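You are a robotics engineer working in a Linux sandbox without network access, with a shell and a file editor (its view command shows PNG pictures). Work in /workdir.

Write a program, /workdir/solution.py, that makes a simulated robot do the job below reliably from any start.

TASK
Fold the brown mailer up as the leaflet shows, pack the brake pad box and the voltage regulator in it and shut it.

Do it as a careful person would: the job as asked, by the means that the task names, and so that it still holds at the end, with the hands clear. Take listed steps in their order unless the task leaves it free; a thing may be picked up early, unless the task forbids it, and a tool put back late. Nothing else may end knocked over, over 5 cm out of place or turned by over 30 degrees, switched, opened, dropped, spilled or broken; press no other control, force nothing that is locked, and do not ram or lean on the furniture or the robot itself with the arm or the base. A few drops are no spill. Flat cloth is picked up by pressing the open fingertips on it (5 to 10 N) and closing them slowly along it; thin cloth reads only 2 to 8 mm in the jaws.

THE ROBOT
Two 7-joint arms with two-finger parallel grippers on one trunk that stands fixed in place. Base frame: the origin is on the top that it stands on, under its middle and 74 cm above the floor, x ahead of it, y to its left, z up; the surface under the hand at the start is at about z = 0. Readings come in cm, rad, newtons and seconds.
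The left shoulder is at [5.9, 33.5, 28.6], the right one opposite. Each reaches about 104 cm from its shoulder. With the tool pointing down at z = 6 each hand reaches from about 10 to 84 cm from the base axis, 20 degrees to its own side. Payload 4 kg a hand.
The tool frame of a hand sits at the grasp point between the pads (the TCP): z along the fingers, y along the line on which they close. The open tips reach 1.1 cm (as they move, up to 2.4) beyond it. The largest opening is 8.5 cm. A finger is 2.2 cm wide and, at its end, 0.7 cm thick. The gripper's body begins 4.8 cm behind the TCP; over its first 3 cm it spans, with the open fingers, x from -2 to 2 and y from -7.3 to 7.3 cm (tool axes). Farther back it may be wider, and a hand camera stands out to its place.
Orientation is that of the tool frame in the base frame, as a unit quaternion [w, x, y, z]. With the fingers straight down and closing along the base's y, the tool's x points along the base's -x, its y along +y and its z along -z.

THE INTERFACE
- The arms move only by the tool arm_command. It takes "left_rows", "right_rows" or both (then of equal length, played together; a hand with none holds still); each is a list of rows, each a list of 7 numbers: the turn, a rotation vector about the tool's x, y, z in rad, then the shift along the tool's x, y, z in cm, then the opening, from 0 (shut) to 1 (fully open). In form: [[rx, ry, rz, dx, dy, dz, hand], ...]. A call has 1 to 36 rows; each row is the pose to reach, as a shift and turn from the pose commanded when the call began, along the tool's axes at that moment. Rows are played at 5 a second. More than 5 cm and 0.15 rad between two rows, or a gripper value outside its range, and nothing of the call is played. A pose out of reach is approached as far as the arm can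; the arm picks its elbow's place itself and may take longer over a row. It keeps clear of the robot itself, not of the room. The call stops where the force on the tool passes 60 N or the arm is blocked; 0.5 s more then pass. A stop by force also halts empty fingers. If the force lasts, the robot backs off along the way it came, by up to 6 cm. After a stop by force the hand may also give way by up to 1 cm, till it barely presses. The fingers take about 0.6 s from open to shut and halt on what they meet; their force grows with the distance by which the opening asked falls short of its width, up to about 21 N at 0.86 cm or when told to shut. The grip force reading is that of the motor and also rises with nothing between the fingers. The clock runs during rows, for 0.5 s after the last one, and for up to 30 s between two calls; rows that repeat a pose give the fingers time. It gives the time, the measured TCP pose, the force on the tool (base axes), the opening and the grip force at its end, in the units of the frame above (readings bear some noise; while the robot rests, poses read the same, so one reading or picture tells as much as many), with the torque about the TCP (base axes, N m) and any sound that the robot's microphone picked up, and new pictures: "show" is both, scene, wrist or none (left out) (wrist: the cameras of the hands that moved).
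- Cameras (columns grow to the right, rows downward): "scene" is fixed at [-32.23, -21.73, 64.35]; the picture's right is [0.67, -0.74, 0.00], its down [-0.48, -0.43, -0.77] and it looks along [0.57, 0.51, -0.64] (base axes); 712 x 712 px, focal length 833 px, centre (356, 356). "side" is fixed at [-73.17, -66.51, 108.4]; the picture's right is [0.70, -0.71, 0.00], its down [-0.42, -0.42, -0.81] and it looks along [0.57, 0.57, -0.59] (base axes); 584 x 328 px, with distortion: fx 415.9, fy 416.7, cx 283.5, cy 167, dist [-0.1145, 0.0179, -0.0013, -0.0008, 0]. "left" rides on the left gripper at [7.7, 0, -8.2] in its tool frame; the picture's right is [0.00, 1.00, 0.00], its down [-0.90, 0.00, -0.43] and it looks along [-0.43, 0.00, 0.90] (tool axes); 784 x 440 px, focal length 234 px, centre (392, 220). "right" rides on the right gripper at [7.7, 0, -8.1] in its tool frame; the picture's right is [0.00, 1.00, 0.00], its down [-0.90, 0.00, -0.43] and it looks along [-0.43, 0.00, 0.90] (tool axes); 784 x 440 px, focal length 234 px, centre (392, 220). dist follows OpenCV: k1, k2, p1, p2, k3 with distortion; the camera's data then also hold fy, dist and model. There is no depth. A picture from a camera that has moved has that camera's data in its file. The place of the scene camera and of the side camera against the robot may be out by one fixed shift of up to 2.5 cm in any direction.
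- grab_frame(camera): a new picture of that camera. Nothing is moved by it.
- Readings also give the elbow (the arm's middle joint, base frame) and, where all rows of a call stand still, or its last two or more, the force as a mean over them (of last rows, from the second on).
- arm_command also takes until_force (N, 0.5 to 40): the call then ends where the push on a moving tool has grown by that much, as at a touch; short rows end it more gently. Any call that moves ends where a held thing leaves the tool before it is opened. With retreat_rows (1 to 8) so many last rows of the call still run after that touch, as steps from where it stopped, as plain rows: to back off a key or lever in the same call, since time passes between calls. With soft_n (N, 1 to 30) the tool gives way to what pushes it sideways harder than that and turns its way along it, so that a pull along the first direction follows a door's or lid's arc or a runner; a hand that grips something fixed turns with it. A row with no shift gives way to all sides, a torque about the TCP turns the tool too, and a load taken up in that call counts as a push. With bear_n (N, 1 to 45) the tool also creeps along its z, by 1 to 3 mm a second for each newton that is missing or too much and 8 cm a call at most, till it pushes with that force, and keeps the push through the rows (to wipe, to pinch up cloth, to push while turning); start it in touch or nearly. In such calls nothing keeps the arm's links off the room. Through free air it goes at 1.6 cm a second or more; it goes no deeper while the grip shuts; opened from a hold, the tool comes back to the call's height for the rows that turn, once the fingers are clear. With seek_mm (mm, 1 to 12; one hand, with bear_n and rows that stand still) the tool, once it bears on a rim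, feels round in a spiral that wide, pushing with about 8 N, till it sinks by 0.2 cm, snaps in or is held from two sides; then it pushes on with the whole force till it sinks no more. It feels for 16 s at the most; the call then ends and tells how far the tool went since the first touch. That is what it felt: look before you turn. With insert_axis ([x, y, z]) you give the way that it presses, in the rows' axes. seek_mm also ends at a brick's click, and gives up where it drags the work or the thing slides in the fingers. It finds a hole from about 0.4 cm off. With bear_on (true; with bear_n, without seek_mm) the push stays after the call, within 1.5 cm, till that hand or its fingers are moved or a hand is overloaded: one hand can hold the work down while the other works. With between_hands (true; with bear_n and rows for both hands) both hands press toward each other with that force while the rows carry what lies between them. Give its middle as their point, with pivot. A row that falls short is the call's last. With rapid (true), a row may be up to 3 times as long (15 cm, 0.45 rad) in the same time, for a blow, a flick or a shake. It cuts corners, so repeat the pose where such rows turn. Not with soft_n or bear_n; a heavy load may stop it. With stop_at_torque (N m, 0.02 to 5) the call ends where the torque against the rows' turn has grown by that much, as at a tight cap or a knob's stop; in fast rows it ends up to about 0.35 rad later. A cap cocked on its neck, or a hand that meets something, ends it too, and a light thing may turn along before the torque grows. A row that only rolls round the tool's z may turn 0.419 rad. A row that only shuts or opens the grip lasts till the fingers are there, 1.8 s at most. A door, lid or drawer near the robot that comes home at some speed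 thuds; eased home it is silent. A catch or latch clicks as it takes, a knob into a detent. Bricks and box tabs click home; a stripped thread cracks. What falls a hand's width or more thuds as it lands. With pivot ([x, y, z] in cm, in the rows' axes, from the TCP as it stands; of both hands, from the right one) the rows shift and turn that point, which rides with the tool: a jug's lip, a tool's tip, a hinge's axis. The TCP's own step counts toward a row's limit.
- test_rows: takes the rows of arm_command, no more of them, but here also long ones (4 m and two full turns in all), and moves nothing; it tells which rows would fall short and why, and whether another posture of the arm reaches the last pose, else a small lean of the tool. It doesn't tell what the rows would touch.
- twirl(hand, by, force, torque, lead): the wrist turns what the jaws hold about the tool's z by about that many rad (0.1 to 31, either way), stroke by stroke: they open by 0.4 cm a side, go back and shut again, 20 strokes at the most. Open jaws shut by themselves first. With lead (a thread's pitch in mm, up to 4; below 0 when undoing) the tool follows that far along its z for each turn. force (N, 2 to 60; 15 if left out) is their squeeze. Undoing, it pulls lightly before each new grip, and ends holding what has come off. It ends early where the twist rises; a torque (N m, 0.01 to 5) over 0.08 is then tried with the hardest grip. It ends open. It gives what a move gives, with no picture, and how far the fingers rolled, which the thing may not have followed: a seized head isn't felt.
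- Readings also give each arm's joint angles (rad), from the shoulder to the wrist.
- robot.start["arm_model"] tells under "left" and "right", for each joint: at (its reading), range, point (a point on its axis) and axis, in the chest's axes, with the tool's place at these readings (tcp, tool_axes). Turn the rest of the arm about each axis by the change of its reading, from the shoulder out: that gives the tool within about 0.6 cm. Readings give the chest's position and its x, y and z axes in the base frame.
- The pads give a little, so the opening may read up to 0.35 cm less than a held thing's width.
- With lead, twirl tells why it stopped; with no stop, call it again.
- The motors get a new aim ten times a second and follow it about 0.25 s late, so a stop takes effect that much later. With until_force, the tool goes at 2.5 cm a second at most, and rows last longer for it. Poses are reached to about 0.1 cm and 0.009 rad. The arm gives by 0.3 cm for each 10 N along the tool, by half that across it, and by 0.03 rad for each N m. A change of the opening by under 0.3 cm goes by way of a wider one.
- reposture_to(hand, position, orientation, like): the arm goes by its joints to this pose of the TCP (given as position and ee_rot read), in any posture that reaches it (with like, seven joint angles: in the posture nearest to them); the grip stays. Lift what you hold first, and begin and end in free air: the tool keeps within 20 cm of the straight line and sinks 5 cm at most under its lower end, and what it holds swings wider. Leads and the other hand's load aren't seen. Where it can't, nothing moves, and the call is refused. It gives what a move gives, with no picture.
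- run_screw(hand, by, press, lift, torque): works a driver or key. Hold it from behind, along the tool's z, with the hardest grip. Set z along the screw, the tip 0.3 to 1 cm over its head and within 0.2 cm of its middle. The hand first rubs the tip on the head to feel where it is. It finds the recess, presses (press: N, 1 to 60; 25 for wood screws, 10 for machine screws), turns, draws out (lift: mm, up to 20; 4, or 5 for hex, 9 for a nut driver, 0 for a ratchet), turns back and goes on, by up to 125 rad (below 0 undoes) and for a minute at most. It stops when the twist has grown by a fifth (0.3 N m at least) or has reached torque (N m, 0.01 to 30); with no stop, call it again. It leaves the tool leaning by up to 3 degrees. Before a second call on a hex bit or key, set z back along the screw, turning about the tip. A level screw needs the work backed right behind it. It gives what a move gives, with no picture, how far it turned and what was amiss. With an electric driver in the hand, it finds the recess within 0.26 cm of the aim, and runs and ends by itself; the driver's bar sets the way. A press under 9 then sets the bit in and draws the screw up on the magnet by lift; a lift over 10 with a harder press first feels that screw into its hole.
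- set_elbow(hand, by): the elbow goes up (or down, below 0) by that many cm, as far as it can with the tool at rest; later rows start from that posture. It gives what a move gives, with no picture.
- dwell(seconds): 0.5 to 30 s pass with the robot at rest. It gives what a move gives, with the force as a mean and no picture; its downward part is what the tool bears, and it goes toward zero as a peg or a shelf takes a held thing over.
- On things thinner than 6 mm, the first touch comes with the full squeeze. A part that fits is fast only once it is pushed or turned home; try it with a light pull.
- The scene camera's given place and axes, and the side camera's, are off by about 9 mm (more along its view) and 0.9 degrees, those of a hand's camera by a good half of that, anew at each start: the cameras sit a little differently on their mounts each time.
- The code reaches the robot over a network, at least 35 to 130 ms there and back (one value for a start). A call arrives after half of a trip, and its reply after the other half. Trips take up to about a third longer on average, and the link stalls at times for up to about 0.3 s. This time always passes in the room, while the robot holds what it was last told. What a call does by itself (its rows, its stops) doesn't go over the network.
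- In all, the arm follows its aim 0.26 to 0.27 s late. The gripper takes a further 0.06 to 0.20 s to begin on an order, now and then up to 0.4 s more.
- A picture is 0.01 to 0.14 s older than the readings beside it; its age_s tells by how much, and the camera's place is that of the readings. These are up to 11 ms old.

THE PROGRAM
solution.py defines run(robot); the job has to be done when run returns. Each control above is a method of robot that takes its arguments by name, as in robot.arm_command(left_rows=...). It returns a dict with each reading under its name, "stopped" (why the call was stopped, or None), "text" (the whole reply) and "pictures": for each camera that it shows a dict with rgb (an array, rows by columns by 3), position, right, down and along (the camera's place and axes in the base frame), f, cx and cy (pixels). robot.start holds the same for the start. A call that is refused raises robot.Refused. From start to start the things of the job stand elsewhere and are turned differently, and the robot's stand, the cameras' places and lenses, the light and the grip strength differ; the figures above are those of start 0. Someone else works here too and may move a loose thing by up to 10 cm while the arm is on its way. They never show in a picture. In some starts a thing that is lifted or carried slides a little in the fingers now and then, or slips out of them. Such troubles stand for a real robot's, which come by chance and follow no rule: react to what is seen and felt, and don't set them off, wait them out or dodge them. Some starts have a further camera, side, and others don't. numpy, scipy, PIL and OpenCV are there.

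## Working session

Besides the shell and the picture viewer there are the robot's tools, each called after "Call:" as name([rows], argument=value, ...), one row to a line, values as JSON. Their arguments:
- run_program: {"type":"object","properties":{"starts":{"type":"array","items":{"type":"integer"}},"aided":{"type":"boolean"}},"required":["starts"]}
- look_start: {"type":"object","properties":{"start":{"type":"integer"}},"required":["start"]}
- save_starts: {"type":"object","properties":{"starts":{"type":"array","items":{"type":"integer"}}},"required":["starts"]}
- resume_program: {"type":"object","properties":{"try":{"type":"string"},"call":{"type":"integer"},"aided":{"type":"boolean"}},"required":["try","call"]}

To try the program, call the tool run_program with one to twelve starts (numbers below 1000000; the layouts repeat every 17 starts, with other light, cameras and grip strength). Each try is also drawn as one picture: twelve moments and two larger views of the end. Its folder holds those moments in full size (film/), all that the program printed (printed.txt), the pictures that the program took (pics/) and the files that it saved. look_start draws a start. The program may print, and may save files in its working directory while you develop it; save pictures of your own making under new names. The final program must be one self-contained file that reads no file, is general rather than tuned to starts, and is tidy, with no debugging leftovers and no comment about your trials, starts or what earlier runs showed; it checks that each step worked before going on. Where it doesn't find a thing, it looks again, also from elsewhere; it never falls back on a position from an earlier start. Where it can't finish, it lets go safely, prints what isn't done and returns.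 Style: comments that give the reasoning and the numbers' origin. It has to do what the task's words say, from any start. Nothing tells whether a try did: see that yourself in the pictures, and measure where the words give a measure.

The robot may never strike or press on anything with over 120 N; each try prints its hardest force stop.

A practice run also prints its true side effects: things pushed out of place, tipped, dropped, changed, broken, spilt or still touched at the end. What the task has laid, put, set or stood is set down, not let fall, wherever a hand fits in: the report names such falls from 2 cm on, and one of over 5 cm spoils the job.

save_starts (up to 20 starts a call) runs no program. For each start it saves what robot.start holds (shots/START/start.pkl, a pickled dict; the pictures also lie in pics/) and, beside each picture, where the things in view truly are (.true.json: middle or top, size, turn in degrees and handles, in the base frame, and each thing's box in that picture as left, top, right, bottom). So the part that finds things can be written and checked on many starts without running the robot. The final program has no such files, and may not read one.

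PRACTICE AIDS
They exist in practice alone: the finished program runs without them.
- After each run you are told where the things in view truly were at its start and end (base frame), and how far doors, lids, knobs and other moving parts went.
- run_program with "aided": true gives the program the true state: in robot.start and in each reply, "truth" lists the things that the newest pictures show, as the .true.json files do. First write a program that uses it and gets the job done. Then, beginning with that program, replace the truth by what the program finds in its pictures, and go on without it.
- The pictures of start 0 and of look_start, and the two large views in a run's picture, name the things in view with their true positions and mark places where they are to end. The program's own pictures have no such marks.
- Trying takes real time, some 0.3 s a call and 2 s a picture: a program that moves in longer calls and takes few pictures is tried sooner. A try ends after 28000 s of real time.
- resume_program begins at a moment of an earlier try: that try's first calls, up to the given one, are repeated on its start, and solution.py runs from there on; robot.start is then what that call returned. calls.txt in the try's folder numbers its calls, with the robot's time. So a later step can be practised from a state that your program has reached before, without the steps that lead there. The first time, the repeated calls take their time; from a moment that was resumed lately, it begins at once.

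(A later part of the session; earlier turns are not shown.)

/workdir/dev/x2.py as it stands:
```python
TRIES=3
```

```bash
cd /workdir/dev && sed -n 371,720p steps.py
```

```text
            if -0.6 < off[0] < 1 and abs(off[1]) < 1.2 and abs(self.box.yaw - goal.yaw) < 4:
                return
            self.release()
            self.approach("right", [grip.moved(5 * EZ, 4.5), grip, self.box.local(goal(grip))])
            self.pinch("right", self.box(grip))
            self.bot.move("right", goal(grip), 1.0, 0.06)
            self.expect(goal)
            self.let_go("right")
            self.look()
        raise Trouble("the mailer does not come to its place")

    # Folding.

    def raise_flap(self, hand, flap, later):
        """Get a finger behind a flat flap. Gives the flap with its place corrected by what the finger felt."""
        def at(*args, **more):
            return self.box(felt.edge(*args, **more))

        def push():
            return bot.force(hand) @ outward

        def catch_edge(force, press):
            """Feel for the table, then for the edge, and push on that. Gives how far the aim lies past it."""
            start = self.box(flap.edge(0, 0.9))
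            bot.move(hand, [start.moved(height * EZ) for height in (1.8, 1.1, 0.6)])
            bot.move(hand, start.moved(-0.5 * EZ), 0.1, until_force=3)
            felt.hinge = flap.hinge + (bot.aim[hand].p - start.p) * EZ
            # Pressed lightly on the table, the tip cannot ride up over the edge.
            bot.move(hand, [at(-press, 0.8), at(-press, -1.2)], 0.15, until_force=5)
            past = (at(0, 0).p - bot.aim[hand].p) @ outward + 0.03 * force
            for _ in range(5):
                bot.move(hand, [at(-press, -past)] * 5, 0.2)
                if push() > force - 1.2:
                    break
                past += GIVE * (force - push())
            error = (bot.pose(hand).p - at(0, 0).p) @ outward
            felt.hinge = felt.hinge + error * flap.out
            return past + error

        def lift_edge(past):
            """A short flap is bent till it stays ajar. A long one is held up while the finger tips under it."""
            top = [at(height, -past) for height in (1.9, 2.7, 3.4)] if short else [at(1.1, -past, roll=20)]
            bot.move(hand, [at(0.3, -past), at(1.1, -past), *top], 0.4 if short else 0.25, 0.07)
            if push() < 3:
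                return False
            if short:
                bot.move(hand, [at(1.5, 0.9), at(0.3, 0.9)], 0.4)
            else:
                bot.move(hand, [at(1.5, -past, 70, roll=20, yaw=0), at(1.7, -past, 50, roll=20, yaw=0)], 0.25, 0.07)
            return True

        bot, felt, short = self.bot, replace(flap), flap.length <= WALL
        self.approach(hand, [flap.edge(0, 0.9).moved(8 * EZ), flap.edge(0, 0.9), *later])
        outward = self.box.R @ flap.out
        if flap.length * sin(self.state[flap.name]) > 2:
            bot.move(hand, at(0.4, 0.9), 1.5)
        else:
            variants = ((0, 0.1), (0, 0.15), (2, 0.05), (-1, 0.2), (3, 0), (1, 0.1))
            require(any(lift_edge(catch_edge(flap.push + more, press)) for more, press in variants),
                    f"the edge of the {flap.name} slips off the finger")
        if short:
            bot.move(hand, at(0.05, 0.9, yaw=0))
            bot.move(hand, [at(0.05, -0.5, yaw=0)] * 3 + [at(height, -0.5, depth=1, yaw=0) for height in (2, 3, 3.8)], 0.3)
        else:
            bot.move(hand, at(2.2, -0.2, 50, depth=0.7, roll=20, yaw=0), 0.25, 0.07)
        return replace(felt, hinge=vec(*felt.hinge[:2], MID))

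    def catch_tuck(self, near, later):
        """Bend up the tuck flap of the flat blank, pinch it, and take the blank by it to the place `near`."""
        bot, hold = self.bot, lifting_hold(20, self.dodge)
        self.hold("right", self.lay_out(), 25, later["right"])
        flap = self.raise_flap("left", TUCK_FLAP, [self.box.local(pose) for pose in later["left"]])
        grip = tuck_from_above(flap, 0, 0, 70)
        # The outer finger pushes the flap upright and slides down its back, and then the inner one closes.
        bot.move("left", self.box([flap.touch(*a) for a in (
            (42, 4.9, 78), (48, 4.9, 70), (56, 4.8, 64), (72, 4.5, 64), (80, 2.75, 64))]), 0.6)
        bot.move("left", self.box([flap.touch(80, 2.75, 64, gap=3), flap.touch(74, 2.75, 68, gap=1)] + [grip] * 4), 0.35)
        require(bot.pose("left").gap > 0.4 * CARD, "the tuck flap did not come up")
        bot.lift("right", 2)
        bot.move("right", [bot.aim["right"].lifted(4), near(hold).moved(2 * EZ)])
        bot.move("left", [self.box.towards(near, t)(grip) for t in np.linspace(0, 1, 12)], 1.0, 0.06, holding=True)
        self.expect(near, {"tuck": 70})
        self.look()
        self.holds = {"right": hold}
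        self.bear("right", self.box(hold), 25)

    def catch_tuck_again(self, near, later):
        """The same after the flap has slipped out of the fingers and has sprung half back."""
        def grip():
            back, lid, tuck = np.cumsum([self.state[name] for name in HALF_BENT])
            slope = np.clip(tuck, 70, 95)
            pinched = tuck_from_above(TUCK_FLAP, back, lid, slope)
            return pinched.moved(3 * (way(tuck) - way(slope)), 5.4), pinched

        if self.box.distance(near) > 3:
            self.drag_to(near, lifting_hold(20, self.dodge))
        self.hold("right", lifting_hold(20, self.dodge), 25, later["right"])
        self.approach("left", [grip()[0].back(6), *grip(), *map(self.box.local, later["left"])], HALF_BENT)
        around, pinched = self.box(grip())
        self.bot.move("left", [around.back(5), around], 0.8)
        self.pinch("left", pinched)

    def back_wall(self):
        """The left hand raises lid and back wall as one plate; the right one holds the floor, then creases the wall."""
        def plate(back, slope, lid=None, pull=0.0):
            return tuck_from_above(TUCK_FLAP, back, lid or back, slope, pull + slid)

        bot, near, far, slid = self.bot, self.places["lifting"], self.places["doubling"], 0
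        hold, press = (partial(pose, dodge=self.dodge) for pose in (lifting_hold, presser))
        # The left hand leans away from the right one, as far as its own shoulder lets it.
        lean = 104 - 10 * self.dodge
        rest = self.state["back wall"] * (self.state["back wall"] > 5)
        if rest > 75:
            self.expect(self.box, BACK_STANDING)
            return
        later = {"left": near([plate(rest, 70), plate(70, 72)]) + far([plate(110, 94), plate(172, lean, 110)]),
                 "right": [near(hold(20)), far(hold(33))]}
        (self.catch_tuck_again if rest or self.state["tuck"] > 20 else self.catch_tuck)(near, later)
        # A light pull keeps the plate straight, so that the crease at the floor yields and not the lid's.
        angles = np.maximum(rest, (0, 0, 0, 3, 6, *range(10, 75, 5)))
        bot.move("left", self.box([plate(a, max(66, a), pull=np.interp(a, (30, 60), (0.5, 0.1))) for a in angles]
                                  + [plate(74, 100)]), 1, holding=True)

        # With the lid up the blank is short enough to go out from the robot. The right hand hovers over its floor.
        bot.lift("right", 0.9)
        bot.move("right", self.box(hold(20)).moved(0.15 * EZ))
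        places = [(t, self.box.towards(far, t)) for t in np.linspace(0, 1, 20)]
        bot.move_both({"left": [place(plate(74 + 4 * t, 100 + 5 * t).moved(2.5 * t * EX)) for t, place in places],
                       "right": [place(hold(20 + 13 * t)).moved(0.2 * EZ) for t, place in places]}, holding=True)
        self.expect(far, {"back wall": 70, "lid": 6, "tuck": 30})
        self.bear("right", far(hold(33)), 20)
        self.look({"back wall": (45, 85)})
        box = self.box
        # The crease's spring leaves the blank 1.6 cm behind. Any more tells that the flap has slid in the fingers.
        slid = 0.65 * np.clip(-far.local(box.o)[0] - 1.6, 0, 2)
        bot.move("left", box([plate(a, min(slope, lean)) for a, slope in ((80, 102), (90, 100), (100, 97), (112, 95))]),
                 1, holding=True)

        # Past upright the lid itself holds the floor down. The right hand goes round it to behind the wall.
        bot.lift("right", 2)
        self.holds = {}
        here = box.local(bot.aim["right"])
        bot.move("right", box([here.moved(-20 * EY, OPEN), Pose(here.p + vec(4, -24, 8), hold(0).R, 0)]))
        beside, above = box([press(128).moved(vec(1, -22, 5)), press(128).moved(vec(1, 0, 3))])
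        bot.travel("right", [beside, *box([press(128), press(175)])])
        bot.move("left", box([plate(122, min(99, lean)), plate(132, lean)]), 1, holding=True)
        bot.move("right", [above, box(press(122))], 2)
        for pushed, back, lid in ((132, 131, 131), (148, 142, 127), (164, 152, 119), (180, 160, 112), (184, 162, 111)):
            bot.move_both({"left": [box(plate(back, lean, lid))], "right": [box(press(pushed))]}, 0.3)
        bot.move_both({"left": box([plate(back, lean, lid) for back, lid in ((150, 117), (140, 120), (132, 116))]),
                       "right": box([press(angle) for angle in (158, 140, 120)])})
        bot.move("right", [above, beside], 2)
        bot.move("left", box([plate(120, min(96, lean), 103), plate(100, 82, 83), plate(83, 74, 68)]), 1)
        self.let_go("left", 3.5)
        bot.park("right")
        self.expect(box, BACK_STANDING)
        self.look({"back wall": (40, 100)})
        require(self.state["back wall"] > 68, "the back wall does not stand")

    def front_wall(self):
        bot, goal = self.bot, self.places["front"]
        if self.state["front wall"] > 70:
            return
        if self.box.distance(goal) > 2.5:
            self.drag_to(goal, FLOOR_HOLD["right"][0])
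        self.hold("left", *FLOOR_HOLD["left"])
        flap = self.raise_flap("right", FRONT_FLAP, front_sweep(FRONT_FLAP))
        path = self.box(front_sweep(flap))
        bot.move("right", path[:8] + path[7:8] * 3, 0.7)
        require(bot.force("right") @ self.box.R @ flap.out > 1, "the front wall has slipped off the finger")
        bot.move("right", path[8:] + path[-1:] * 4, 0.35)
        bot.move("right", path[:2:-1], 1.5)
        bot.shift("right", 8 * EZ)
        self.expect(self.box, FRONT_STANDING)
        self.look({"front wall": (0, 110)})
        bot.park("right")
        require(self.state["front wall"] > 70, "the front wall does not stand")

    def double_over(self, hand, name, sweep, squeeze, leave):
        bot = self.bot
        bot.move(hand, self.box(sweep), 0.8)
        bot.move(hand, self.box(squeeze), 0.35)
        layers = bot.pose(hand).gap / CARD
        bot.move(hand, self.box(leave), 0.4)
        require(layers > 1.5, f"the {name} did not fold")
        self.state[name] = 90

    def ear(self, hand, end):
        name = f"{hand} {end} ear"
        self.slide_to(self.places[hand + " ears"])
        self.hold(OTHER[hand], *FLOOR_HOLD[OTHER[hand]])
        paths = ear_paths(SIDE[hand], 1 if end == "back" else -1, min(self.state[name], -10))
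        self.approach(hand, [paths[0][0].moved(4 * EZ)] + sum(paths, []))
        self.double_over(hand, name, *paths)
        self.bot.park(hand)

    def side_wall(self, hand):
        """Stand the side flap up, wrap it over the ears, and press its tab into the floor's slot."""
        bot, side = self.bot, SIDE[hand]
        self.slide_to(self.places[hand + " wall"])
        self.hold(OTHER[hand], *(FLOOR_HOLD["right"] if hand == "left" else INNER_HOLD))
        clicks = self.clicks_before.setdefault(hand, bot.clicks)
        creases = [f"{hand} {part}" for part in SIDE_CREASES]
        if self.state[creases[1]] + self.state[creases[2]] > 50:
            roll = [astride(side, *a) for a in ROLL_AGAIN]
            self.approach(hand, [roll[0].moved(5 * EZ)] + roll)
        else:
            roll = [astride(side, *a) for a in ROLL[1:2] * 2 + ROLL[1:]]
            flap = self.raise_flap(hand, SIDE_FLAPS[hand], rising_path(SIDE_FLAPS[hand]) + roll)
            bot.move(hand, self.box(rising_path(flap)), 0.8, 0.1)
        bot.move(hand, self.box(roll), 0.4)
        squeeze, top = (self.box(astride(side, (8.3, z), (9, z), shut=True)) for z in (1.2, WALL + CARD))
        bot.move(hand, [squeeze.moved(gap=gap) for gap in np.linspace(2.2, 1.4, 8)], 0.3)
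        # The fingers shut in jerks, which can shoot the tab past its slot, so the arm eases it over the slot.
        bot.shift(hand, self.box.R @ vec(0, 0.7 * side, -0.1), 0.02)
        bot.shift(hand, self.box.R @ vec(0, -0.7 * side, 0), 0.1)
        for gaps in (np.linspace(1.4, 0.45, 24), np.linspace(0.45, 0, 18)):
            bot.move(hand, [squeeze.moved(gap=gap) for gap in gaps], 0.3)
            # Outer wall, ear and inner wall make three layers.
            layers = bot.pose(hand).gap / CARD
            if layers < 4:
                break
        loose = squeeze.moved(gap=min(OPEN, layers * CARD + 0.9))
        bot.move(hand, [loose, loose, loose, loose.moved(7 * EZ)], 1)
        require(layers > 2, f"the {hand} side wall did not roll over")
        self.state.update(zip(creases, SIDE_SPRUNG))
        require(layers < 4, f"the {hand} side wall has jammed")
        bot.move(hand, [top.moved(1.6 * EZ)] * 3, 0.5)
        bot.move(hand, top.moved(-0.7 * EZ), 0.15, until_force=8)
        bot.move(hand, [bot.aim[hand]] * 8, bear_n=20)
        bot.lift(hand, 2)
        bot.park(hand)
        require(bot.clicks > clicks, f"the {hand} side wall's tab did not click home")
        self.state.update({**dict.fromkeys(creases, 90), "front wall": 85, "back wall": 84})

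    def take_tuck(self, hand):
        """Pinch the tuck flap from the side, as it stands, and hold the lid nearly upright."""
        def grip():
            back, lid, tuck = (self.state[name] for name in ranges)
            return tuck_from_side(SIDE[hand], back + lid, tuck, back, 5.5)

        ranges = {"back wall": (80, 95), "lid": (-35, 70), "tuck": (-30, 80)}
        self.approach(hand, [grip().back(8), grip()] + lid_work(SIDE[hand]), ranges)
        self.bot.move(hand, self.box(grip().back(6)))
        self.pinch(hand, self.box(grip()))
        self.bot.move(hand, self.box(tuck_from_side(SIDE[hand])), 1)
        self.state.update({"back wall": 88, "lid": -8, "tuck": 0})

    def wings(self):
        """One hand holds the lid while the other doubles its wing over. The left one ends up holding it."""
        bot = self.bot
        # A lid that hangs forward is too near the right shoulder, so then the left hand takes it first.
        hands = ["right", "left"] if self.state["lid"] < 10 else ["left", "right", "left"]
        self.take_tuck(hands[0])
        self.approach(hands[1], lid_work(SIDE[hands[1]]))
        for hand in hands[1:]:
            self.double_over(hand, f"{hand} wing", *wing_paths(SIDE[hand]))
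            grip = tuck_from_side(SIDE[hand], gap=3)
            bot.move(hand, self.box([grip.back(6.5), grip]), 1.5)
            self.pinch(hand, self.box(grip))
            loose = bot.aim[OTHER[hand]].moved(gap=3)
            bot.move(OTHER[hand], [loose, loose, loose, loose.back(8)], 1.5)
        self.double_over("right", "right wing", *wing_paths(-1))
        bot.park("right")

    def close_lid(self):
        """The left hand bends the tuck flap square and hands the lid over to the right one, which drives it home."""
        bot = self.bot
        bot.move("left", self.box([tuck_from_side(1, 80 + 42 * t, 90 * t, 90) for t in np.linspace(0, 1, 12)]), 1)
        self.state.update({"back wall": 90, "lid": 32, "tuck": 90})
        self.approach("right", [FORK_WIDE.back(5), FORK_WIDE] + CLOSING)
        require(bot.pose("left").gap > 0.4 * CARD, "the tuck flap has slipped out of the fingers")
        box = self.box
        bot.move("right", box(FORK_WIDE), 0.7)
        bot.move("right", [box(fork(122, 5.5, 38, 7.1))] * 3, 1)
        loose = bot.aim["left"].moved(0.3 * box.R @ way(122), 0.8)
        bot.move("left", [loose] * 4, 1)
        bot.move("left", loose.back(8), 1)
        bot.move("left", box(PROP[:2]), 1.5)
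        bot.move("left", box(PROP[2]), 0.3)
        # Each pose is repeated, as the fingers lag behind the arm.
        bot.move("right", [box(pose) for pose in CLOSING for _ in range(5)], 1)
        bot.move("right", [box(CLOSING[-1])] * 8, bear_n=10)
        bot.lift("right", 8)
        bot.move("left", box(PROP[1::-1]), 1.5)
        for hand in HANDS:
            bot.park(hand)
        self.state.update({"lid": 90, "front wall": 87})
        self.look({"lid": (20, 95)}, self.overview())

    def shut(self):
        if self.state["lid"] < SHUT:
            self.slide_to(self.places["shutting"] if self.state["lid"] < 10 else self.box)
            self.wings()
            self.close_lid()
        require(self.state["lid"] >= SHUT, "the lid has sprung open")

    # The order of work.

    def steps(self):
        """(what it is, how it is done, the creases that are in doubt if it fails), in the leaflet's order."""
        steps = [("look at the table", self.survey, None)]
        steps += [(f"set the {item.name} aside", partial(self.set_aside, item), {}) for item in self.items]
        steps += [("fold up the back wall", self.back_wall, HALF_BENT),
                  ("fold up the front wall", self.front_wall, {"front wall": (0, 100)})]
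        steps += [(f"fold in the {hand} {end} ear", partial(self.ear, hand, end), {f"{hand} {end} ear": (-50, 100)})
                  for hand in ("right", "left") for end in ("front", "back")]
        steps += [(f"roll over the {hand} side wall", partial(self.side_wall, hand),
                   {f"{hand} {part}": (0, 100) for part in SIDE_CREASES}) for hand in HANDS]
        steps += [(f"pack the {item.name}", partial(self.pack, item), {}) for item in self.items]
        return steps + [("shut the lid", self.shut, {"lid": (-35, 95), "tuck": (-30, 95)})]

    def withdraw(self):
        """Let go safely: a held item is put back, and each hand backs out along its fingers, the holding one last."""
        bot = self.bot
        for hand in sorted(HANDS, key=lambda hand: hand in self.holds):
            with suppress(Trouble, bot.io.Refused):
                gap = bot.pose(hand).gap
                if hand in self.loads and gap > 1:
                    self.set_down(hand, self.loads[hand])
            with suppress(Trouble, bot.io.Refused):
                if bot.aim[hand].p[2] < CRUISE - 0.5:
                    self.let_go(hand, min(OPEN, gap + 1.5) if gap > 0.4 * CARD else 0, 7)
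            with suppress(Trouble, bot.io.Refused):
                bot.park(hand)
        self.holds, self.loads = {}, {}

    def attempt(self, name, step, doubts):
        """Do a step. If it fails, let go, see how things stand, and do it again from there."""
        for again in range(TRIES):
            try:
                if again and doubts is not None:
                    self.look(doubts, self.overview())
                step()
                return True
            except (Trouble, self.bot.io.Refused) as trouble:
                print(f"Trying to {name}: {trouble}")
                self.withdraw()
        return False


def run(robot):
    job = Job(robot)
    steps = job.steps()
    while steps and job.attempt(*steps[0]):
        steps.pop(0)
    print("Not done: " + "; ".join(step[0] for step in steps) if steps else "The mailer is folded, packed and shut.")
```

```bash
cd /workdir/dev && cat paths.py places.py
```

```text
# ---------------------------------------------------------------------------------------------------------------
# Poses and paths of the hands, in the mailer's frame. They follow from the cut pattern and the fingers' size.
# A crease springs back by about 40 degrees from a right angle and by about 90 from being doubled over, so
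# whatever has to stand upright by itself is folded nearly flat first.

def way(angle):
    """The direction `angle` degrees up from the mailer's x."""
    return vec(cos(angle), 0, sin(angle))


def leaning_hold(x, lean=33, yaw=0):
    """Open fingertips on the flat card. The hand leans toward the robot, which leaves the lid to the other one."""
    return tip_at([x, 0, CARD + FINGER * sin(lean)], turn(EZ, yaw) @ turn(EY, -lean) @ down(-EX), OPEN)


def lifting_hold(lean, dodge):
    """On the floor while the back wall rises. With `dodge` (0 or 1) the hand keeps off the left arm's foot."""
    return leaning_hold(-1 - 2.5 * dodge, lean, 55 * dodge).moved(-3 * dodge * EY)


# The right hand's holds on the flat lid: from behind, or from its own side where the blank lies far to the left.
LID_HOLDS = [leaning_hold(14.5), leaning_hold(12.5, 33, 90).moved(-4 * EY)]
# Holds on the floor, each on the hand's own half, as (pose, N). Two tips far apart also keep the mailer from turning.
FLOOR_HOLD = {"left": (tip_at([2.3, 7.5, CARD], down(-EX), OPEN), 40),
              "right": (tip_at([1.5, -7.5, CARD], down(-EX), OPEN), 30)}
# Once the left side wall stands, the left hand reaches over it with shut fingers.
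INNER_HOLD = (tip_at([-0.2, 4.8, CARD + 0.2], turn(EY, 4) @ turn(EX, -10) @ down(EY), 0), 35)


@dataclass
class Flap:
    """A flap that lies flat on the table. No finger gets under it, so one pushes on its cut edge and lifts it
    by friction. A slope is the fingers' angle to the table, measured from the flap's outward direction."""
    name: str
    hinge: np.ndarray   # the point of the crease at which the finger works
    out: np.ndarray     # from the crease to the edge
    length: float
    camera: np.ndarray  # the side of the hand on which its camera has room
    gap: float
    slope: float
    push: float         # N on the edge; the crease resists with about a third of it
    sense: int = 1      # which corner of the finger leads

    def way(self, angle):
        return cos(angle) * self.out + sin(angle) * EZ

    def touch(self, angle, r, slope, depth=0.0, roll=0, yaw=0, gap=None):
        """The outer pad, or the side of the shut fingers, on the flap `r` from its crease, the tip `depth` beyond."""
        gap, axis = self.gap if gap is None else gap, np.cross(self.out, EZ)
        point = self.hinge + r * self.way(angle) + MID * self.way(angle - 90) - depth * self.way(max(angle, slope))
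        Q = turn(axis, slope - 90) @ turn(EZ, self.sense * yaw) @ turn(self.out, self.sense * roll)
        aside = -self.sense * (FINGER if gap else 0.7) * axis
        return tip_at(point + aside, Q @ down(self.camera), gap, Q @ ((gap / 2 or -FINGER) * self.out + aside))

    def edge(self, height, beyond, slope=None, depth=0.0, roll=0, yaw=8):
        """At the edge when that is `height` up. The finger is yawed so that one corner bites."""
        return self.touch(np.degrees(height / self.length), self.length + beyond, slope or self.slope, depth, roll, yaw)


TUCK_FLAP = Flap("tuck", vec(HALF_X + WALL + LID, 0, MID), EX, TUCK, -EY, gap=5, slope=84, push=9)
FRONT_FLAP = Flap("front wall", vec(-HALF_X, -2.2, MID), -EX, WALL, -EX, gap=0, slope=89, push=11)
SIDE_FLAPS = {hand: Flap(f"{hand} outer wall", vec(2.5, side * HALF_Y, MID), side * EY, SIDE_FLAP, -side * EY,
                         gap=0, slope=90, push=8.5, sense=side) for hand, side in SIDE.items()}


def tuck_from_above(flap, back, lid, slope, pull=0.0):
    """Pinching the middle of the tuck flap, with back wall, lid and tuck flap at these angles to the table."""
    crease = flap.hinge - (WALL + LID) * EX + WALL * way(back) + (LID + pull) * way(lid)
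    return tip_at(crease + 2.75 * way(slope), turn(EY, 90 - slope) @ down(flap.camera), 0)


def presser(back, dodge):
    """Shut tips on the outside of the back wall near its top, leaning away from the hand that holds the lid."""
    clear, roll = MID + FINGER * abs(cos(back - 66)), 21 * dodge
    R = turn(EX, roll) @ turn(EY, 24) @ down(EX)
    return tip_at(vec(HALF_X, -2, MID + 0.7 * sin(roll)) + 5.4 * way(back) + clear * way(back - 90), R, 0)


def front_sweep(flap):
    """Pushes the front wall over till it lies on the floor."""
    return [flap.touch(a, WALL - 0.1, np.interp(a, (60, 150), (86, 64)), 1.0) for a in range(40, 181, 10)]


# Doubles a small flap over onto its wall, as (inner tip, outer tip, place along the wall), from the crease.
SQUEEZE = [(3.0, 3.0, 0.4), (2.6, -1.5, 0.4), (2.6, -1.5, -0.8), (2.4, -0.5, -2), (2.0, -0.3, -3.3), (1.0, -0.2, -3.5)]


def ear_paths(side, end, rest):
    """Sweep an ear inward from its angle `rest`, squeeze it onto its wall, and leave. `end`: back 1, front -1."""
    # The hand comes low from the side; at the right front ear that is too near its shoulder, so it comes steeply.
    slope = 78 if side < 0 and end < 0 else 30
    out, inward = side * EY, -end * EX
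    R = turn(side * EX, slope - 90) @ down(-out)
    hinge = vec(end * (HALF_X + MID), side * EAR_Y, 1.8)
    thick = FINGER * sin(slope)

    def from_side(a, y, roll=0):
        return tip_at(hinge + a * inward + y * out, turn(R[:, 2], side * end * roll) @ R, 0)

    def from_above(angle):
        point = hinge + turn(EZ, side * end * angle) @ (3.9 * out - thick * inward)
        return tip_at(point, turn(EZ, side * end * (max(angle, -25) - 90)) @ R, 0)

    def jaws(a, b, y):
        return tip_at(hinge + (a + b) / 2 * inward + (y + thick) * out + thick * EZ * np.clip(-y, 0, 1), R, a - b)

    if slope < 45:
        first = from_side(4.67 * sin(rest) - 2.1, 2.6, 45)
        sweep = [first.back(4), first] + [from_side(*a) for a in ((-1.2, 3.5, 20), (0.6, 3.6), (2, 3), (3, 2))]
    else:
        first = from_above(rest - 20)
        sweep = [first.moved(6 * EZ), first] + [from_above(a) for a in range(-20, 81, 20)]
    squeeze = [jaws(*a) for a in SQUEEZE + 4 * [(0.4, 0.4, -3.5)]]
    leave = [jaws(*a) for a in 4 * [(1.1, -0.3, -3.5)] + [(2.6, 0.1, -2.8), (3, 0.1, -0.5), (3, 0, 2)]]
    return sweep, squeeze, leave + [leave[-1].back(6)]


def astride(side, inner, outer, shut=False):
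    """The fingertips at (y, z) inside and outside a side wall; if `shut`, both at the inner point."""
    a, b = (vec(1, side * y, z) for y, z in (inner, outer))
    tilt = np.degrees(np.arctan2(inner[1] - outer[1], outer[0] - inner[0]))
    R = turn(EY, 4 * (side > 0)) @ turn(side * EX, -tilt) @ down(-EX)
    return tip_at(a, R, 0) if shut else tip_at((a + b) / 2, R, np.linalg.norm(a - b))


# The outer finger backs the outer wall (y = 8.8) while the inner one wraps the rest round its top (z = 6.3).
ROLL = [((7.7, 10.3), (11.9, 6.8)), ((6.1, 9.4), (10.3, 5.9)), ((5.1, 8), (9.3, 5)), ((4.8, 6.8), (9.1, 4.8)),
        ((5, 4.9), (9.05, 3.8)), ((5.4, 3), (9.1, 2.3)), ((6, 1.7), (9.1, 1.3)), ((6.8, 1.3), (9.1, 1.2))]
# The same for a wall that has been rolled and has sprung half open.
ROLL_AGAIN = [((9.8, 10.4), (15.2, 4)), ((7.2, 10), (12, 4.4)), ((5.1, 8.5), (9.3, 5))] + ROLL[3:]


def rising_path(flap):
    """Pushes a side flap upright, while the hand spins a quarter turn so that it can open across the wall."""
    side, path = flap.sense, []
    for angle, depth, spin in ((15, 1.4, 0), (35, 1.6, 0), (50, 1.6, 0), (60, 1.6, 0), (70, 1.8, 30), (80, 1.8, 60),
                               (90, 1.8, 90)):
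        a = flap.touch(angle, SIDE_FLAP - 0.1, 50, depth)
        path.append(Pose(a.p - spin / 90 * 1.5 * EX, turn(a.R[:, 2], side * spin) @ a.R, 0))
    return path + [astride(side, *a, shut=True) for a in ROLL[:2]]


def wall_grip(y):
    """Pinching the standing front wall, to slide the mailer by it."""
    return tip_at([-HALF_X, y, 3.5], down(-EY), 0)


def item_grip(gap, flip=0, lean=0):
    """Across an item's width, in its own frame, with the tips 0.6 cm over the table."""
    R = turn(EZ, flip) @ turn(EY, lean) @ down(-EX)
    return tip_at([0, 0, 0.6 + 0.5 * abs(sin(lean))], R, 4.5).moved(gap=gap)


def packing_pose(side, width):
    """Sets an item on one half of the floor. The gripper is nearly as wide as the mailer, so it leans to the middle."""
    grip, tilt = item_grip(0), turn(side * EX, 22)
    return Pose(vec(0.3, side * 1.5, CARD + 0.05) + tilt @ (grip.p + side * width / 2 * EY), tilt @ grip.R, 0)


def lid_point(lid, u, back=88):
    """The point `u` up the lid; the angles are those to the table."""
    return vec(HALF_X, 0, MID) + WALL * way(back) + u * way(lid)


def tuck_from_side(side, lid=80, tuck=0, back=88, gap=0):
    """Pinching the tuck flap by its side edge; `tuck` is its angle to the lid."""
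    along = way(lid + tuck)
    R = np.column_stack([along, np.cross(-side * EY, along), -side * EY])
    return tip_at(lid_point(lid, LID, back) + 4.0 * along + side * 4.4 * EY, R, 0).moved(gap=gap)


def wing_paths(side, lid=80):
    """Sweep, squeeze and leave a wing of the lid, like an ear."""
    out, up = side * EY, way(lid)
    R = np.column_stack([up, np.cross(-out, up), -out])

    def jaws(a, b, y):
        return tip_at(lid_point(lid, 5.8) + (a + b) / 2 * way(lid + 90) + (WING_Y + y) * out, R, a - b)

    sweep = [jaws(a, a, y) for a, y in ((-1.8, 8), (-1.8, 4.2), (0.6, 4.1), (2, 3.5), (3, 2.2))]
    squeeze = [jaws(*a) for a in SQUEEZE + 4 * [(0.3, 0.3, -3.5)]]
    leave = [jaws(*a) for a in 4 * [(1.1, -0.3, -3.5)] + [(4.5, -0.4, -3.0), (5.6, -0.4, -0.5), (5.6, -0.4, 3)]]
    return sweep, squeeze, leave


def lid_work(side):
    """The poses in which a hand folds its wing and holds the tuck flap. The left one also bends the flap."""
    angles = [(80, 0), (100, 45), (120, 92)] if side > 0 else [(80, 0)]
    return sum(wing_paths(side), []) + [tuck_from_side(side, *a) for a in angles]


def fork(lid, a, angle, gap, clear=0.0):
    """The rear fingertip on the lid, `a` from the tuck's crease; the front one `angle` below the lid's plane."""
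    rear = lid_point(lid, LID - a, 91) + (MID + clear) * way(lid - 90)
    return tip_at(rear + gap / 2 * way(lid + angle), turn(EY, 180 - lid - angle) @ down(-EY), gap)


# One hand shuts the lid: its rear finger drives the lid while its front finger keeps the tuck flap bent. Once
# the flap's end is behind the front wall, near 155 degrees, the front finger rises over that wall.
FORK_WIDE = fork(122, 5.5, 37, OPEN, 0.9)
CLOSING = ([fork(lid, 5.8, 43, 5.7) for lid in (124, 130, 140, 147, 151, 155)]
           + [fork(159, 5.8, 36, 5.7), fork(163, 5.8, 25, 6.1), fork(167, 5.8, 14, 7), fork(172, 5.8, 5, 7.8),
              fork(179, 5.8, -4, 7.8), fork(179, 5.8, -4, 7.8, 2.5)]
           + [fork(180, 1.8, 0, 0, clear) for clear in (3, 3, 0.3)])
# Meanwhile the other hand's fingers stand behind the back wall, or the mailer would slide away.
PROP = [tip_at([HALF_X + MID + FINGER + x, y, z], turn(EZ, -12) @ turn(EX, -50) @ down(-EX), 0)
        for x, y, z in ((1.8, 12, 7), (1.8, 0.5, 3), (0, 0.5, 3))]


# ---------------------------------------------------------------------------------------------------------------
# Choosing where on the table to work.

Choice = namedtuple("Choice", "cost place index")


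@dataclass
class Stage:
    """A part of the job that is done at one place: the outlines that lie on the table, and the hands' widest poses."""
    outlines: list
    left: list = ()
    right: list = ()
    drawback: float = 0  # against another way of doing it, in cm of detour


def lying(*raised):
    """The outlines of the panels but for those with one of these words in their names."""
    return [panel.corners for name, panel in PANELS.items() if not any(word in name for word in raised)]


def oblong(start, end, half_width):
    return np.array([(start, -half_width, 0), (end, -half_width, 0), (end, half_width, 0), (start, half_width, 0)])


CATCHING = [Stage(lying(), [TUCK_FLAP.edge(0, 3)], [hold, hold.lifted()], 4 * k) for k, hold in enumerate(LID_HOLDS)]
ITEM = oblong(-4.3, 4.3, 2.4)
BACK_UP = lying("tuck", "lid", "wing", "back")
BOX = [oblong(-HALF_X - CARD, HALF_X + CARD, HALF_Y + CARD)]
FRONT = Stage(BACK_UP, [FLOOR_HOLD["left"][0]], [FRONT_FLAP.edge(0, 1, yaw=0), wall_grip(-5.5).lifted()])
SHUTTING = Stage(BOX, lid_work(1)[::4],
                 [tuck_from_side(-1, 62, gap=5.5).back(8), tuck_from_side(-1).back(8),
                  *lid_work(-1)[::4], FORK_WIDE.lifted(), *CLOSING[5::9]])


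def lifting_stage(dodge):
    return Stage(lying("tuck"), [tuck_from_above(TUCK_FLAP, *a) for a in ((0, 0, 70), (74, 74, 100))],
                 [lifting_hold(20, dodge)])


def doubling_stage(dodge):
    """While no hand holds its floor, the blank creeps up to 3.5 cm toward the robot."""
    return Stage(BACK_UP + [outline - 3.5 * EX for outline in BACK_UP],
                 [tuck_from_above(TUCK_FLAP, *a, 104 - 10 * dodge) for a in ((132, 132), (162, 111))],
                 [lifting_hold(33, dodge), presser(128, dodge), presser(184, dodge)], 16 * dodge)


def side_stage(hand, poses):
    work = {hand: poses, OTHER[hand]: [FLOOR_HOLD[OTHER[hand]][0]]}
    return Stage(lying("tuck", "lid", "wing", "back", "front"), work["left"] + [INNER_HOLD[0]],
                 work["right"] + [wall_grip(-5.5).lifted()])


def ear_stage(hand):
    return side_stage(hand, [pose for end in (1, -1) for pose in ear_paths(SIDE[hand], end, -29)[0][:3]])


def rolling_stage(hand):
    flap = SIDE_FLAPS[hand]
    return side_stage(hand, [flap.edge(0, 1), flap.edge(2, 0, 50, roll=20, yaw=0), *rising_path(flap)[::3],
                             *(astride(SIDE[hand], *a) for a in ROLL[3::4])])


def packing_stage(hand, side, width):
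    pose = packing_pose(side, width)
    return Stage(BOX, **{hand: [pose, pose.moved(14 * EZ)]}, drawback=25 * (hand == "left"))


def waiting_stage(hands):
    """An item lies there with room for the open fingers on both sides."""
    return Stage([oblong(-5, 5, 3.3)], **{hand: [item_grip(OPEN), item_grip(OPEN).lifted(14)] for hand in hands})


def shortfall(margin, needed, wanted):
    """What a lack of margin costs, in cm of detour."""
    return 20 * np.maximum(0, needed - margin) + 4 * np.maximum(0, wanted - margin)


class Site:
    """The surroundings: a map of what lies on the table, and the room that the hands have above it."""
    CELL, VOXEL = 0.25, 2.0
    CORNER = vec(-16, -60, 0)

    def __init__(self, views, stands, own, arms):
        """`own` has the outlines of the job's own things, which don't count as clutter."""
        self.arms = arms
        xs, ys = (self.CORNER[0], 74), (self.CORNER[1], 100)
        self.taken = clutter(views, grid(xs, ys, self.CELL, CARD))
        self.taken = self.taken * (1 - self.paint(own, 1.5))
        # The floor is grey too, so the table is trusted no farther to the left than things are seen to lie on it.
        self.beyond = oblong(*xs, 20) + (np.vstack(own)[:, 1].max() + 21) * EY
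        points = np.stack([grid(xs, ys, self.VOXEL, z) for z in np.arange(0, 60, self.VOXEL)], 2)
        # The robot stops its hands about 2 cm short of its own body.
        self.room = np.min([np.linalg.norm(points - ball[:3], axis=-1) - ball[3] - 2 for ball in TRUNK], 0)
        for stand in stands:
            # A stand-up card is 42 cm wide, 19 deep and 27 high, and leans back by 28 degrees.
            x, y, z = np.moveaxis(stand.local(points), -1, 0)
            self.room = np.minimum(self.room, np.max([z * sin(28) - (x - 1) * cos(28), abs(y) - 22, z - 27], 0))
            self.taken = np.maximum(self.taken, self.paint([stand(oblong(0, 20, 21))], 0.5))

    def paint(self, outlines, border=0, about=None):
        """The outlines, widened by `border`, as a map of the table or of so many cells `about` the origin."""
        image = np.zeros((2 * about + 1,) * 2 if about else self.taken.shape, np.float32)
        for outline in outlines:
            cells = outline / self.CELL + (about or -self.CORNER / self.CELL)
            cells = [np.int32(np.round(cells[:, 1::-1]))]
            cv2.fillPoly(image, cells, 1)
            cv2.polylines(image, cells, True, 1, int(2 * border / self.CELL))
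        return image

    def clearance(self, poses, shifts=np.zeros((1, 3))):
        """The least room, for each of the shifts, between a hand at these poses and what stands around."""
        balls = np.vstack([hand_balls(pose) for pose in poses])
        cells = (balls[:, :3] + shifts[:, None] - self.CORNER) / self.VOXEL
        return (ndimage.map_coordinates(self.room, cells.T, order=1, mode="nearest").T - balls[:, 3]).min(1)

    def item_spot(self, wish, hands, beside, track=(), swing=0):
        """The best place for an item. Clutter would be under the fingers; a flap on its track would only nudge it."""
        taken = 3 * (self.taken + self.paint([*beside, self.beyond], 1)) + 0.3 * self.paint(track)
        return self.best_place(wish, [waiting_stage(hands)], taken + 0.2 * self.paint(track, 2), 12, swing)

    def best_place(self, wish, stages, taken=None, span=30, swing=70):
        """The place nearest to `wish`, within `span` cm sideways and `swing` degrees, where one of the stages lies
        on bare table, within reach and with room for the hands. Gives it with its cost and that stage's index."""
        moves = grid((max(-span, round(5 - wish.x)), 40 - wish.x), (-span, span + 1), 1, 0).reshape(-1, 3)
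        spots, taken = wish.o + moves, self.taken if taken is None else taken
        best = Choice(np.inf, wish, 0)
        for (index, stage), angle in product(enumerate(stages), sorted(range(-swing, swing + 1, 5), key=abs)):
            turned = Place(0, 0, wish.yaw + angle)
            shape = sum(self.paint(turned(stage.outlines), border, 120) for border in (0, 0.75))
            covered = sample(mean_under(taken, shape), (spots - self.CORNER)[:, 1::-1] / self.CELL) * self.CELL ** 2
            # In cm of detour, moving at all counts 16, a degree 0.4, and a square cm of clutter 5, or twice that
            # if it lies under the outline itself.
            cost = np.linalg.norm(moves, axis=1) + 16 * (moves.any(1) | (angle != 0)) + 0.4 * abs(angle)
            cost += 5 * covered + stage.drawback
            for hand in HANDS:
                cost += 2 * shortfall(self.arms[hand].reach(turned(getattr(stage, hand)), spots), 0.7, 1.5)
            hopeful = cost < min(best.cost, cost.min() + 60)
            if hopeful.any():
                room = self.clearance(turned([*stage.left, *stage.right]), spots[hopeful])
                cost = cost[hopeful] + shortfall(room, 0, 1.5)
                if cost.min() < best.cost:
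                    best = Choice(cost.min(), Place(*spots[hopeful][cost.argmin(), :2], turned.yaw), index)
        return best
```

```bash
cd /workdir/dev && cat dbg.py && cat L && ./B x2.py
```

```text
# ---------------------------------------------------------------- development hooks (not part of the final file)
import builtins, inspect, pickle, time as _time
_LOG=open('log.txt','w')
def log(*a): builtins.print(*a,file=_LOG,flush=True)
def print(*a): log('PRINT',*a); builtins.print(*a)
SHORT={'front wall':'F','back wall':'B','lid':'L','tuck flap':'T','left front ear':'lFe','right front ear':'rFe','left back ear':'lBe','right back ear':'rBe','left outer wall':'lO','left wall top':'lT','left inner wall':'lI','right outer wall':'rO','right wall top':'rT','right inner wall':'rI','left lid wing':'lW','right lid wing':'rW'}
PIV={'front wall':(-5.14,0),'back wall':(5.16,0),'left outer wall':(0.02,8.82),'right outer wall':(0.02,-8.82)}
def true_state(r):
    T={t['name']:t for t in r.get('truth',[])}
    ang={v:T['brown mailer '+k]['now'] for k,v in SHORT.items() if 'brown mailer '+k in T}
    m=T.get('brown mailer')
    if not m: return None,ang,T
    c=np.array(m['centre'][:2]); z=np.exp(1j*np.radians(m['yaw']+90))*30
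    for k,q in PIV.items():
        if 'brown mailer '+k in T:
            d=np.array(T['brown mailer '+k]['pivot'][:2])-c; z+=complex(*d)*complex(*q).conjugate()
    return np.array([c[0],c[1],np.degrees(np.angle(z))]),ang,T
_last={}
def truth_text(r):
    p,ang,T=true_state(r)
    if p is None: return ''
    s=f"box {p[0]:.1f} {p[1]:.1f} {p[2]:.0f}"+(f" tilt {T['brown mailer']['tilt']}" if T['brown mailer']['tilt'] else '')
    if s==_last.get('box'): s=''
    else: _last['box']=s
    for k,v in ang.items():
        if abs(v-_last.get(k,0))>=2: s+=f' {k}={v:.0f}'; _last[k]=v
    for k in ('brake pad box','voltage regulator','mailer leaflet'):
        if k in T:
            c=np.array(T[k]['centre'])
            if np.linalg.norm(c-_last.setdefault(k,c))>.45: s+=f" {k[:5]} {c} {T[k]['yaw']}"; _last[k]=c
    return s
def where():
    f=inspect.currentframe(); st=[]
    while f:
        if f.f_code.co_filename==where.__code__.co_filename and f.f_code.co_name not in('where','move','move_both','shift','_play','play','<lambda>','<listcomp>','_ways'): st.append(f'{f.f_code.co_name}:{f.f_lineno}')
        f=f.f_back
    return st
def _play(self,paths,_f=Robot.play,**o):
    k=_f(self,paths,**o); n=self.now; s=f"{CALLS[0]} {where()[0]}"
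    for h,p in paths.items():
        got=self.pose(h); e=got.p-p[-1].p; F=self.force(h); r=np.linalg.norm(rotvec(p[-1].R.T@got.R))
        s+=f" {h[0].upper()} {got.p.round(1)}"+(f" err{e.round(2)}" if np.linalg.norm(e)>.2 else '')+(f" rot{r:.2f}" if r>.025 else '')+(f" F{F.round()}" if np.linalg.norm(F)>2.2 else '')+f" w{got.gap:.2f}"
    extra=[l for l in n['text'].split('\n') if not l.startswith(('left_','right_','time','chest','left joints allow','right joints allow','stopped'))]
    st=(n['stopped'] or '')
    log(' ',re.sub(r'\.(?=[ \]])|(?<=[ \[]) +','',s),'touch' if 'as was asked' in st else 'STOP '+st[8:90] if st else '',' '.join(extra)[:260],'|',truth_text(n))
    return k
Robot.play=_play
def _ways(self,hand,poses,_f=Robot.ways):
    w=_f(self,hand,poses)
    if w[0][0]<.1 and where()[0].startswith('travel'): log('ROOM',hand,where()[1],round(w[0][0],2))
    return w
Robot.ways=_ways
SAVED=[]; CALLS=[0]; OVERRIDE=False; FROM=None; UPTO=None; TRUTH={}
class Counted:
    def __init__(s,r): s.r=r; s.start=r.start; s.Refused=r.Refused
    def __getattr__(s,k):
        def f(**o):
            out=getattr(s.r,k)(**o); CALLS[0]+=1
            TRUTH.update({t['name']:t for t in out.get('truth',[])})
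            if k=='reposture_to' and out['stopped']: log('REPOSTURE',out['stopped'][:150])
            return out
        return f
def truth(): return true_state({'truth':list(TRUTH.values())})
def _vinit(self,picture,camera,balls,_f=View.__init__):
    _f(self,picture,camera,balls); p=dict(picture); p['rgb']=cv2.imencode('.png',np.asarray(p['rgb'],np.uint8))[1]
    SAVED.append(dict(picture=p,cam=dict(vars(camera)),balls=balls))
View.__init__=_vinit
def true_dict():
    p,ang,T=truth()
    if p is None: return None
    return dict({k.replace(' flap','').replace('lid wing','wing'):ang.get(v,np.nan) for k,v in SHORT.items()},x=p[0],y=p[1],yaw=p[2])
ABBR={k.replace(' flap','').replace('lid wing','wing'):v for k,v in SHORT.items()}
def dump(kind,**more):
    pickle.dump(dict(more,views=SAVED[:],truth=true_dict(),things=dict(TRUTH),where=where()),open(f'{kind}{CALLS[0]:04d}.pkl','wb')); SAVED.clear()
QUAL=[0]
SEEN=[]
def fit_outline(*a,_f=fit_outline):
    out=_f(*a); QUAL.append(round(float(out[1]),2)); SEEN.append(out); return out
def _look(self,ranges=(),views=None,_f=Job.look):
    before=dict(self.state); QUAL.clear(); SEEN.clear(); SAVED[:]=SAVED[-len(views):] if views else []; t0=_time.time()
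    try: _f(self,ranges,views)
    finally: dump('look',state=before,ranges=dict(ranges))
    t=true_dict(); seen=max(SEEN,key=lambda a:a[1])[0]
    s=f"  {CALLS[0]} LOOK q{QUAL} {seen['x']:.1f} {seen['y']:.1f} {seen['yaw']:.0f} "+' '.join(f'{ABBR[k]}={seen[k]:.0f}' for k in ranges)
    if t:
        s+=' ERR '+' '.join(f"{seen[k]-t[k]:.2f}" for k in ('x','y','yaw'))+' '+' '.join(f'{ABBR[k]}{seen[k]-t[k]:+.0f}' for k in CREASES if abs(seen[k]-t[k])>(3 if k in ranges else 9))
    log(s)
Job.look=_look
def _spot(self,item,*a,_f=Job.spot_item):
    SAVED.clear(); before=vars(item.place)
    try: out=_f(self,item,*a)
    finally: dump('item',name=item.name,before=before)
    t=TRUTH.get(item.name); P=item.place
    log(f"  {CALLS[0]} ITEM {P.x:.1f} {P.y:.1f} {P.yaw}",f"ERR {P.local(t['centre'])[:2].round(2)} {(P.yaw-t['yaw']+90)%180-90}" if t else ''); return out
Job.spot_item=_spot
STANDS=[]
def _sinit(self,views,stands,*a,_f=Site.__init__): STANDS[:]=stands; _f(self,views,stands,*a)
Site.__init__=_sinit
def _survey(self,_f=Job.survey):
    try: _f(self)
    finally: dump('survey')
    t=true_dict(); f=lambda P:f'({P.x:.1f} {P.y:.1f} {P.yaw:.0f})'
    log('  SURVEY',QUAL[-1],f(self.box),[round(float(self.state[k]-t[k]),2) for k in ('x','y','yaw')] if t else '','stands',*map(f,STANDS),'places',*dict.fromkeys(map(f,self.places.values())),self.dodge,*[f(i.place)+'>'+f(i.spot)+i.hand[0] for i in self.items])
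Job.survey=_survey
def plain(a):
    if isinstance(a,(Pose,Place,Camera,Site,Arm)): return (type(a).__name__,plain(dict(vars(a))))
    if isinstance(a,Item): return ('Item',plain(dict(vars(a),matcher=a.matcher.__name__)))
    if isinstance(a,dict): return {k:plain(v) for k,v in a.items()}
    return [plain(v) for v in a] if isinstance(a,list) else a
def rich(a):
    if isinstance(a,tuple) and len(a)==2 and isinstance(a[0],str) and a[0] in('Pose','Place','Camera','Item','Site','Arm'):
        o=object.__new__(globals()[a[0]]); vars(o).update(rich(a[1]))
        if a[0]=='Item': o.matcher=globals()[o.matcher]
        return o
    if isinstance(a,dict): return {k:rich(v) for k,v in a.items()}
    return [rich(v) for v in a] if isinstance(a,list) else a
def _steps(self,_f=Job.steps):
    out=_f(self)
    if FROM:
        import base64
        d=rich(pickle.loads(__import__('zlib').decompress(base64.b64decode(FROM)))); out=out[[s[0] for s in out].index(d.pop('step')):]; self.bot.aim=d.pop('aim'); CALLS[0]=d.pop('calls'); vars(self).update(d)
    return out
def _attempt(self,name,*a,_f=Job.attempt):
    pickle.dump(plain(dict({k:v for k,v in vars(self).items() if k!='bot'},aim=self.bot.aim,step=name,calls=CALLS[0])),open(f'step{CALLS[0]:04d}.pkl','wb'))
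    log('STEP',CALLS[0],name,self.bot.now['time'],round(_time.time()-_T0))
    return False if UPTO and UPTO in name else _f(self,name,*a)
Job.attempt=_attempt
def _seat(self,item,*a,_f=Job.seat):
    SAVED.clear(); out=_f(self,item,*a); P=self.bot.pose(item.hand); dump('seat',name=item.name,hand=vars(P)); t=TRUTH.get(item.name)
    log(f'  {CALLS[0]} SEAT {out:.2f}',f"true {-(t['centre']-P.p)@P.R[:,0]:.2f}" if t else ''); return out
Job.seat=_seat
Job.steps=_steps; _T0=_time.time()
def run(robot,_f=run):
    import traceback
    try: _f(Counted(robot))
    except Exception: log(traceback.format_exc()); raise
    finally:
        t=true_dict(); log('END',CALLS[0],round(_time.time()-_T0),' '.join(f'{ABBR.get(k,k)}={v:.0f}' for k,v in (t or {}).items()))
#!/usr/bin/env python3
# L [RUN[_startN]] [a:b] : summary of the logs, or all lines of calls a..b
import sys,glob,re
a=sys.argv[1:]; last=sorted(glob.glob('/workdir/runs/*'))[-1].split('/')[-1][:3]
run=a.pop(0) if a and ':' not in a[0] else last
if run.startswith('s'): run=last+'_start'+run[1:]
for d in sorted(glob.glob(f'/workdir/runs/{run}') or glob.glob(f'/workdir/runs/{run}_*')):
    L=[re.sub(r' \| ?$','',re.sub(' +',' ',l.rstrip())) for l in open(d+'/log.txt')]; print('==',d[14:])
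    if a:
        lo,hi=map(int,a[0].split(':')); n=0
        for l in L:
            m=re.match(r'(STEP)? (\d+) ',l); n=int(m[2]) if m else n
            if lo<=n<=hi and not re.match(r' \d+ (park|travel|views_from|approach):[^|]*w[\d.]+ *$',l): print(l[:230])
        continue
    E=[(max(abs(float(m[3])),abs(float(m[4])),abs(float(m[5]))/6),m[1]) for l in L for m in [re.match(r' (\d+) LOOK q(\[.*\]).* ERR (\S+) (\S+) (\S+)',l)] if m]
    Q=[(max(eval(m[2])),m[1]) for l in L for m in [re.match(r' (\d+) LOOK q(\[.*?\])',l)] if m]
    print(' steps',*[l.split()[1] for l in L if l.startswith('STEP')],'| worst looks',[(round(e,2),c) for e,c in sorted(E)[-3:]],sorted(Q)[:3])
    for i,l in enumerate(L):
        if l.startswith(('PRINT','Traceback','REPOSTURE')) or 'Error' in l or 'out of reach' in l or 'leant' in l or 'maile [' in l or 'STOP' in l and 'left the tool' not in l: print(l[:230])
```

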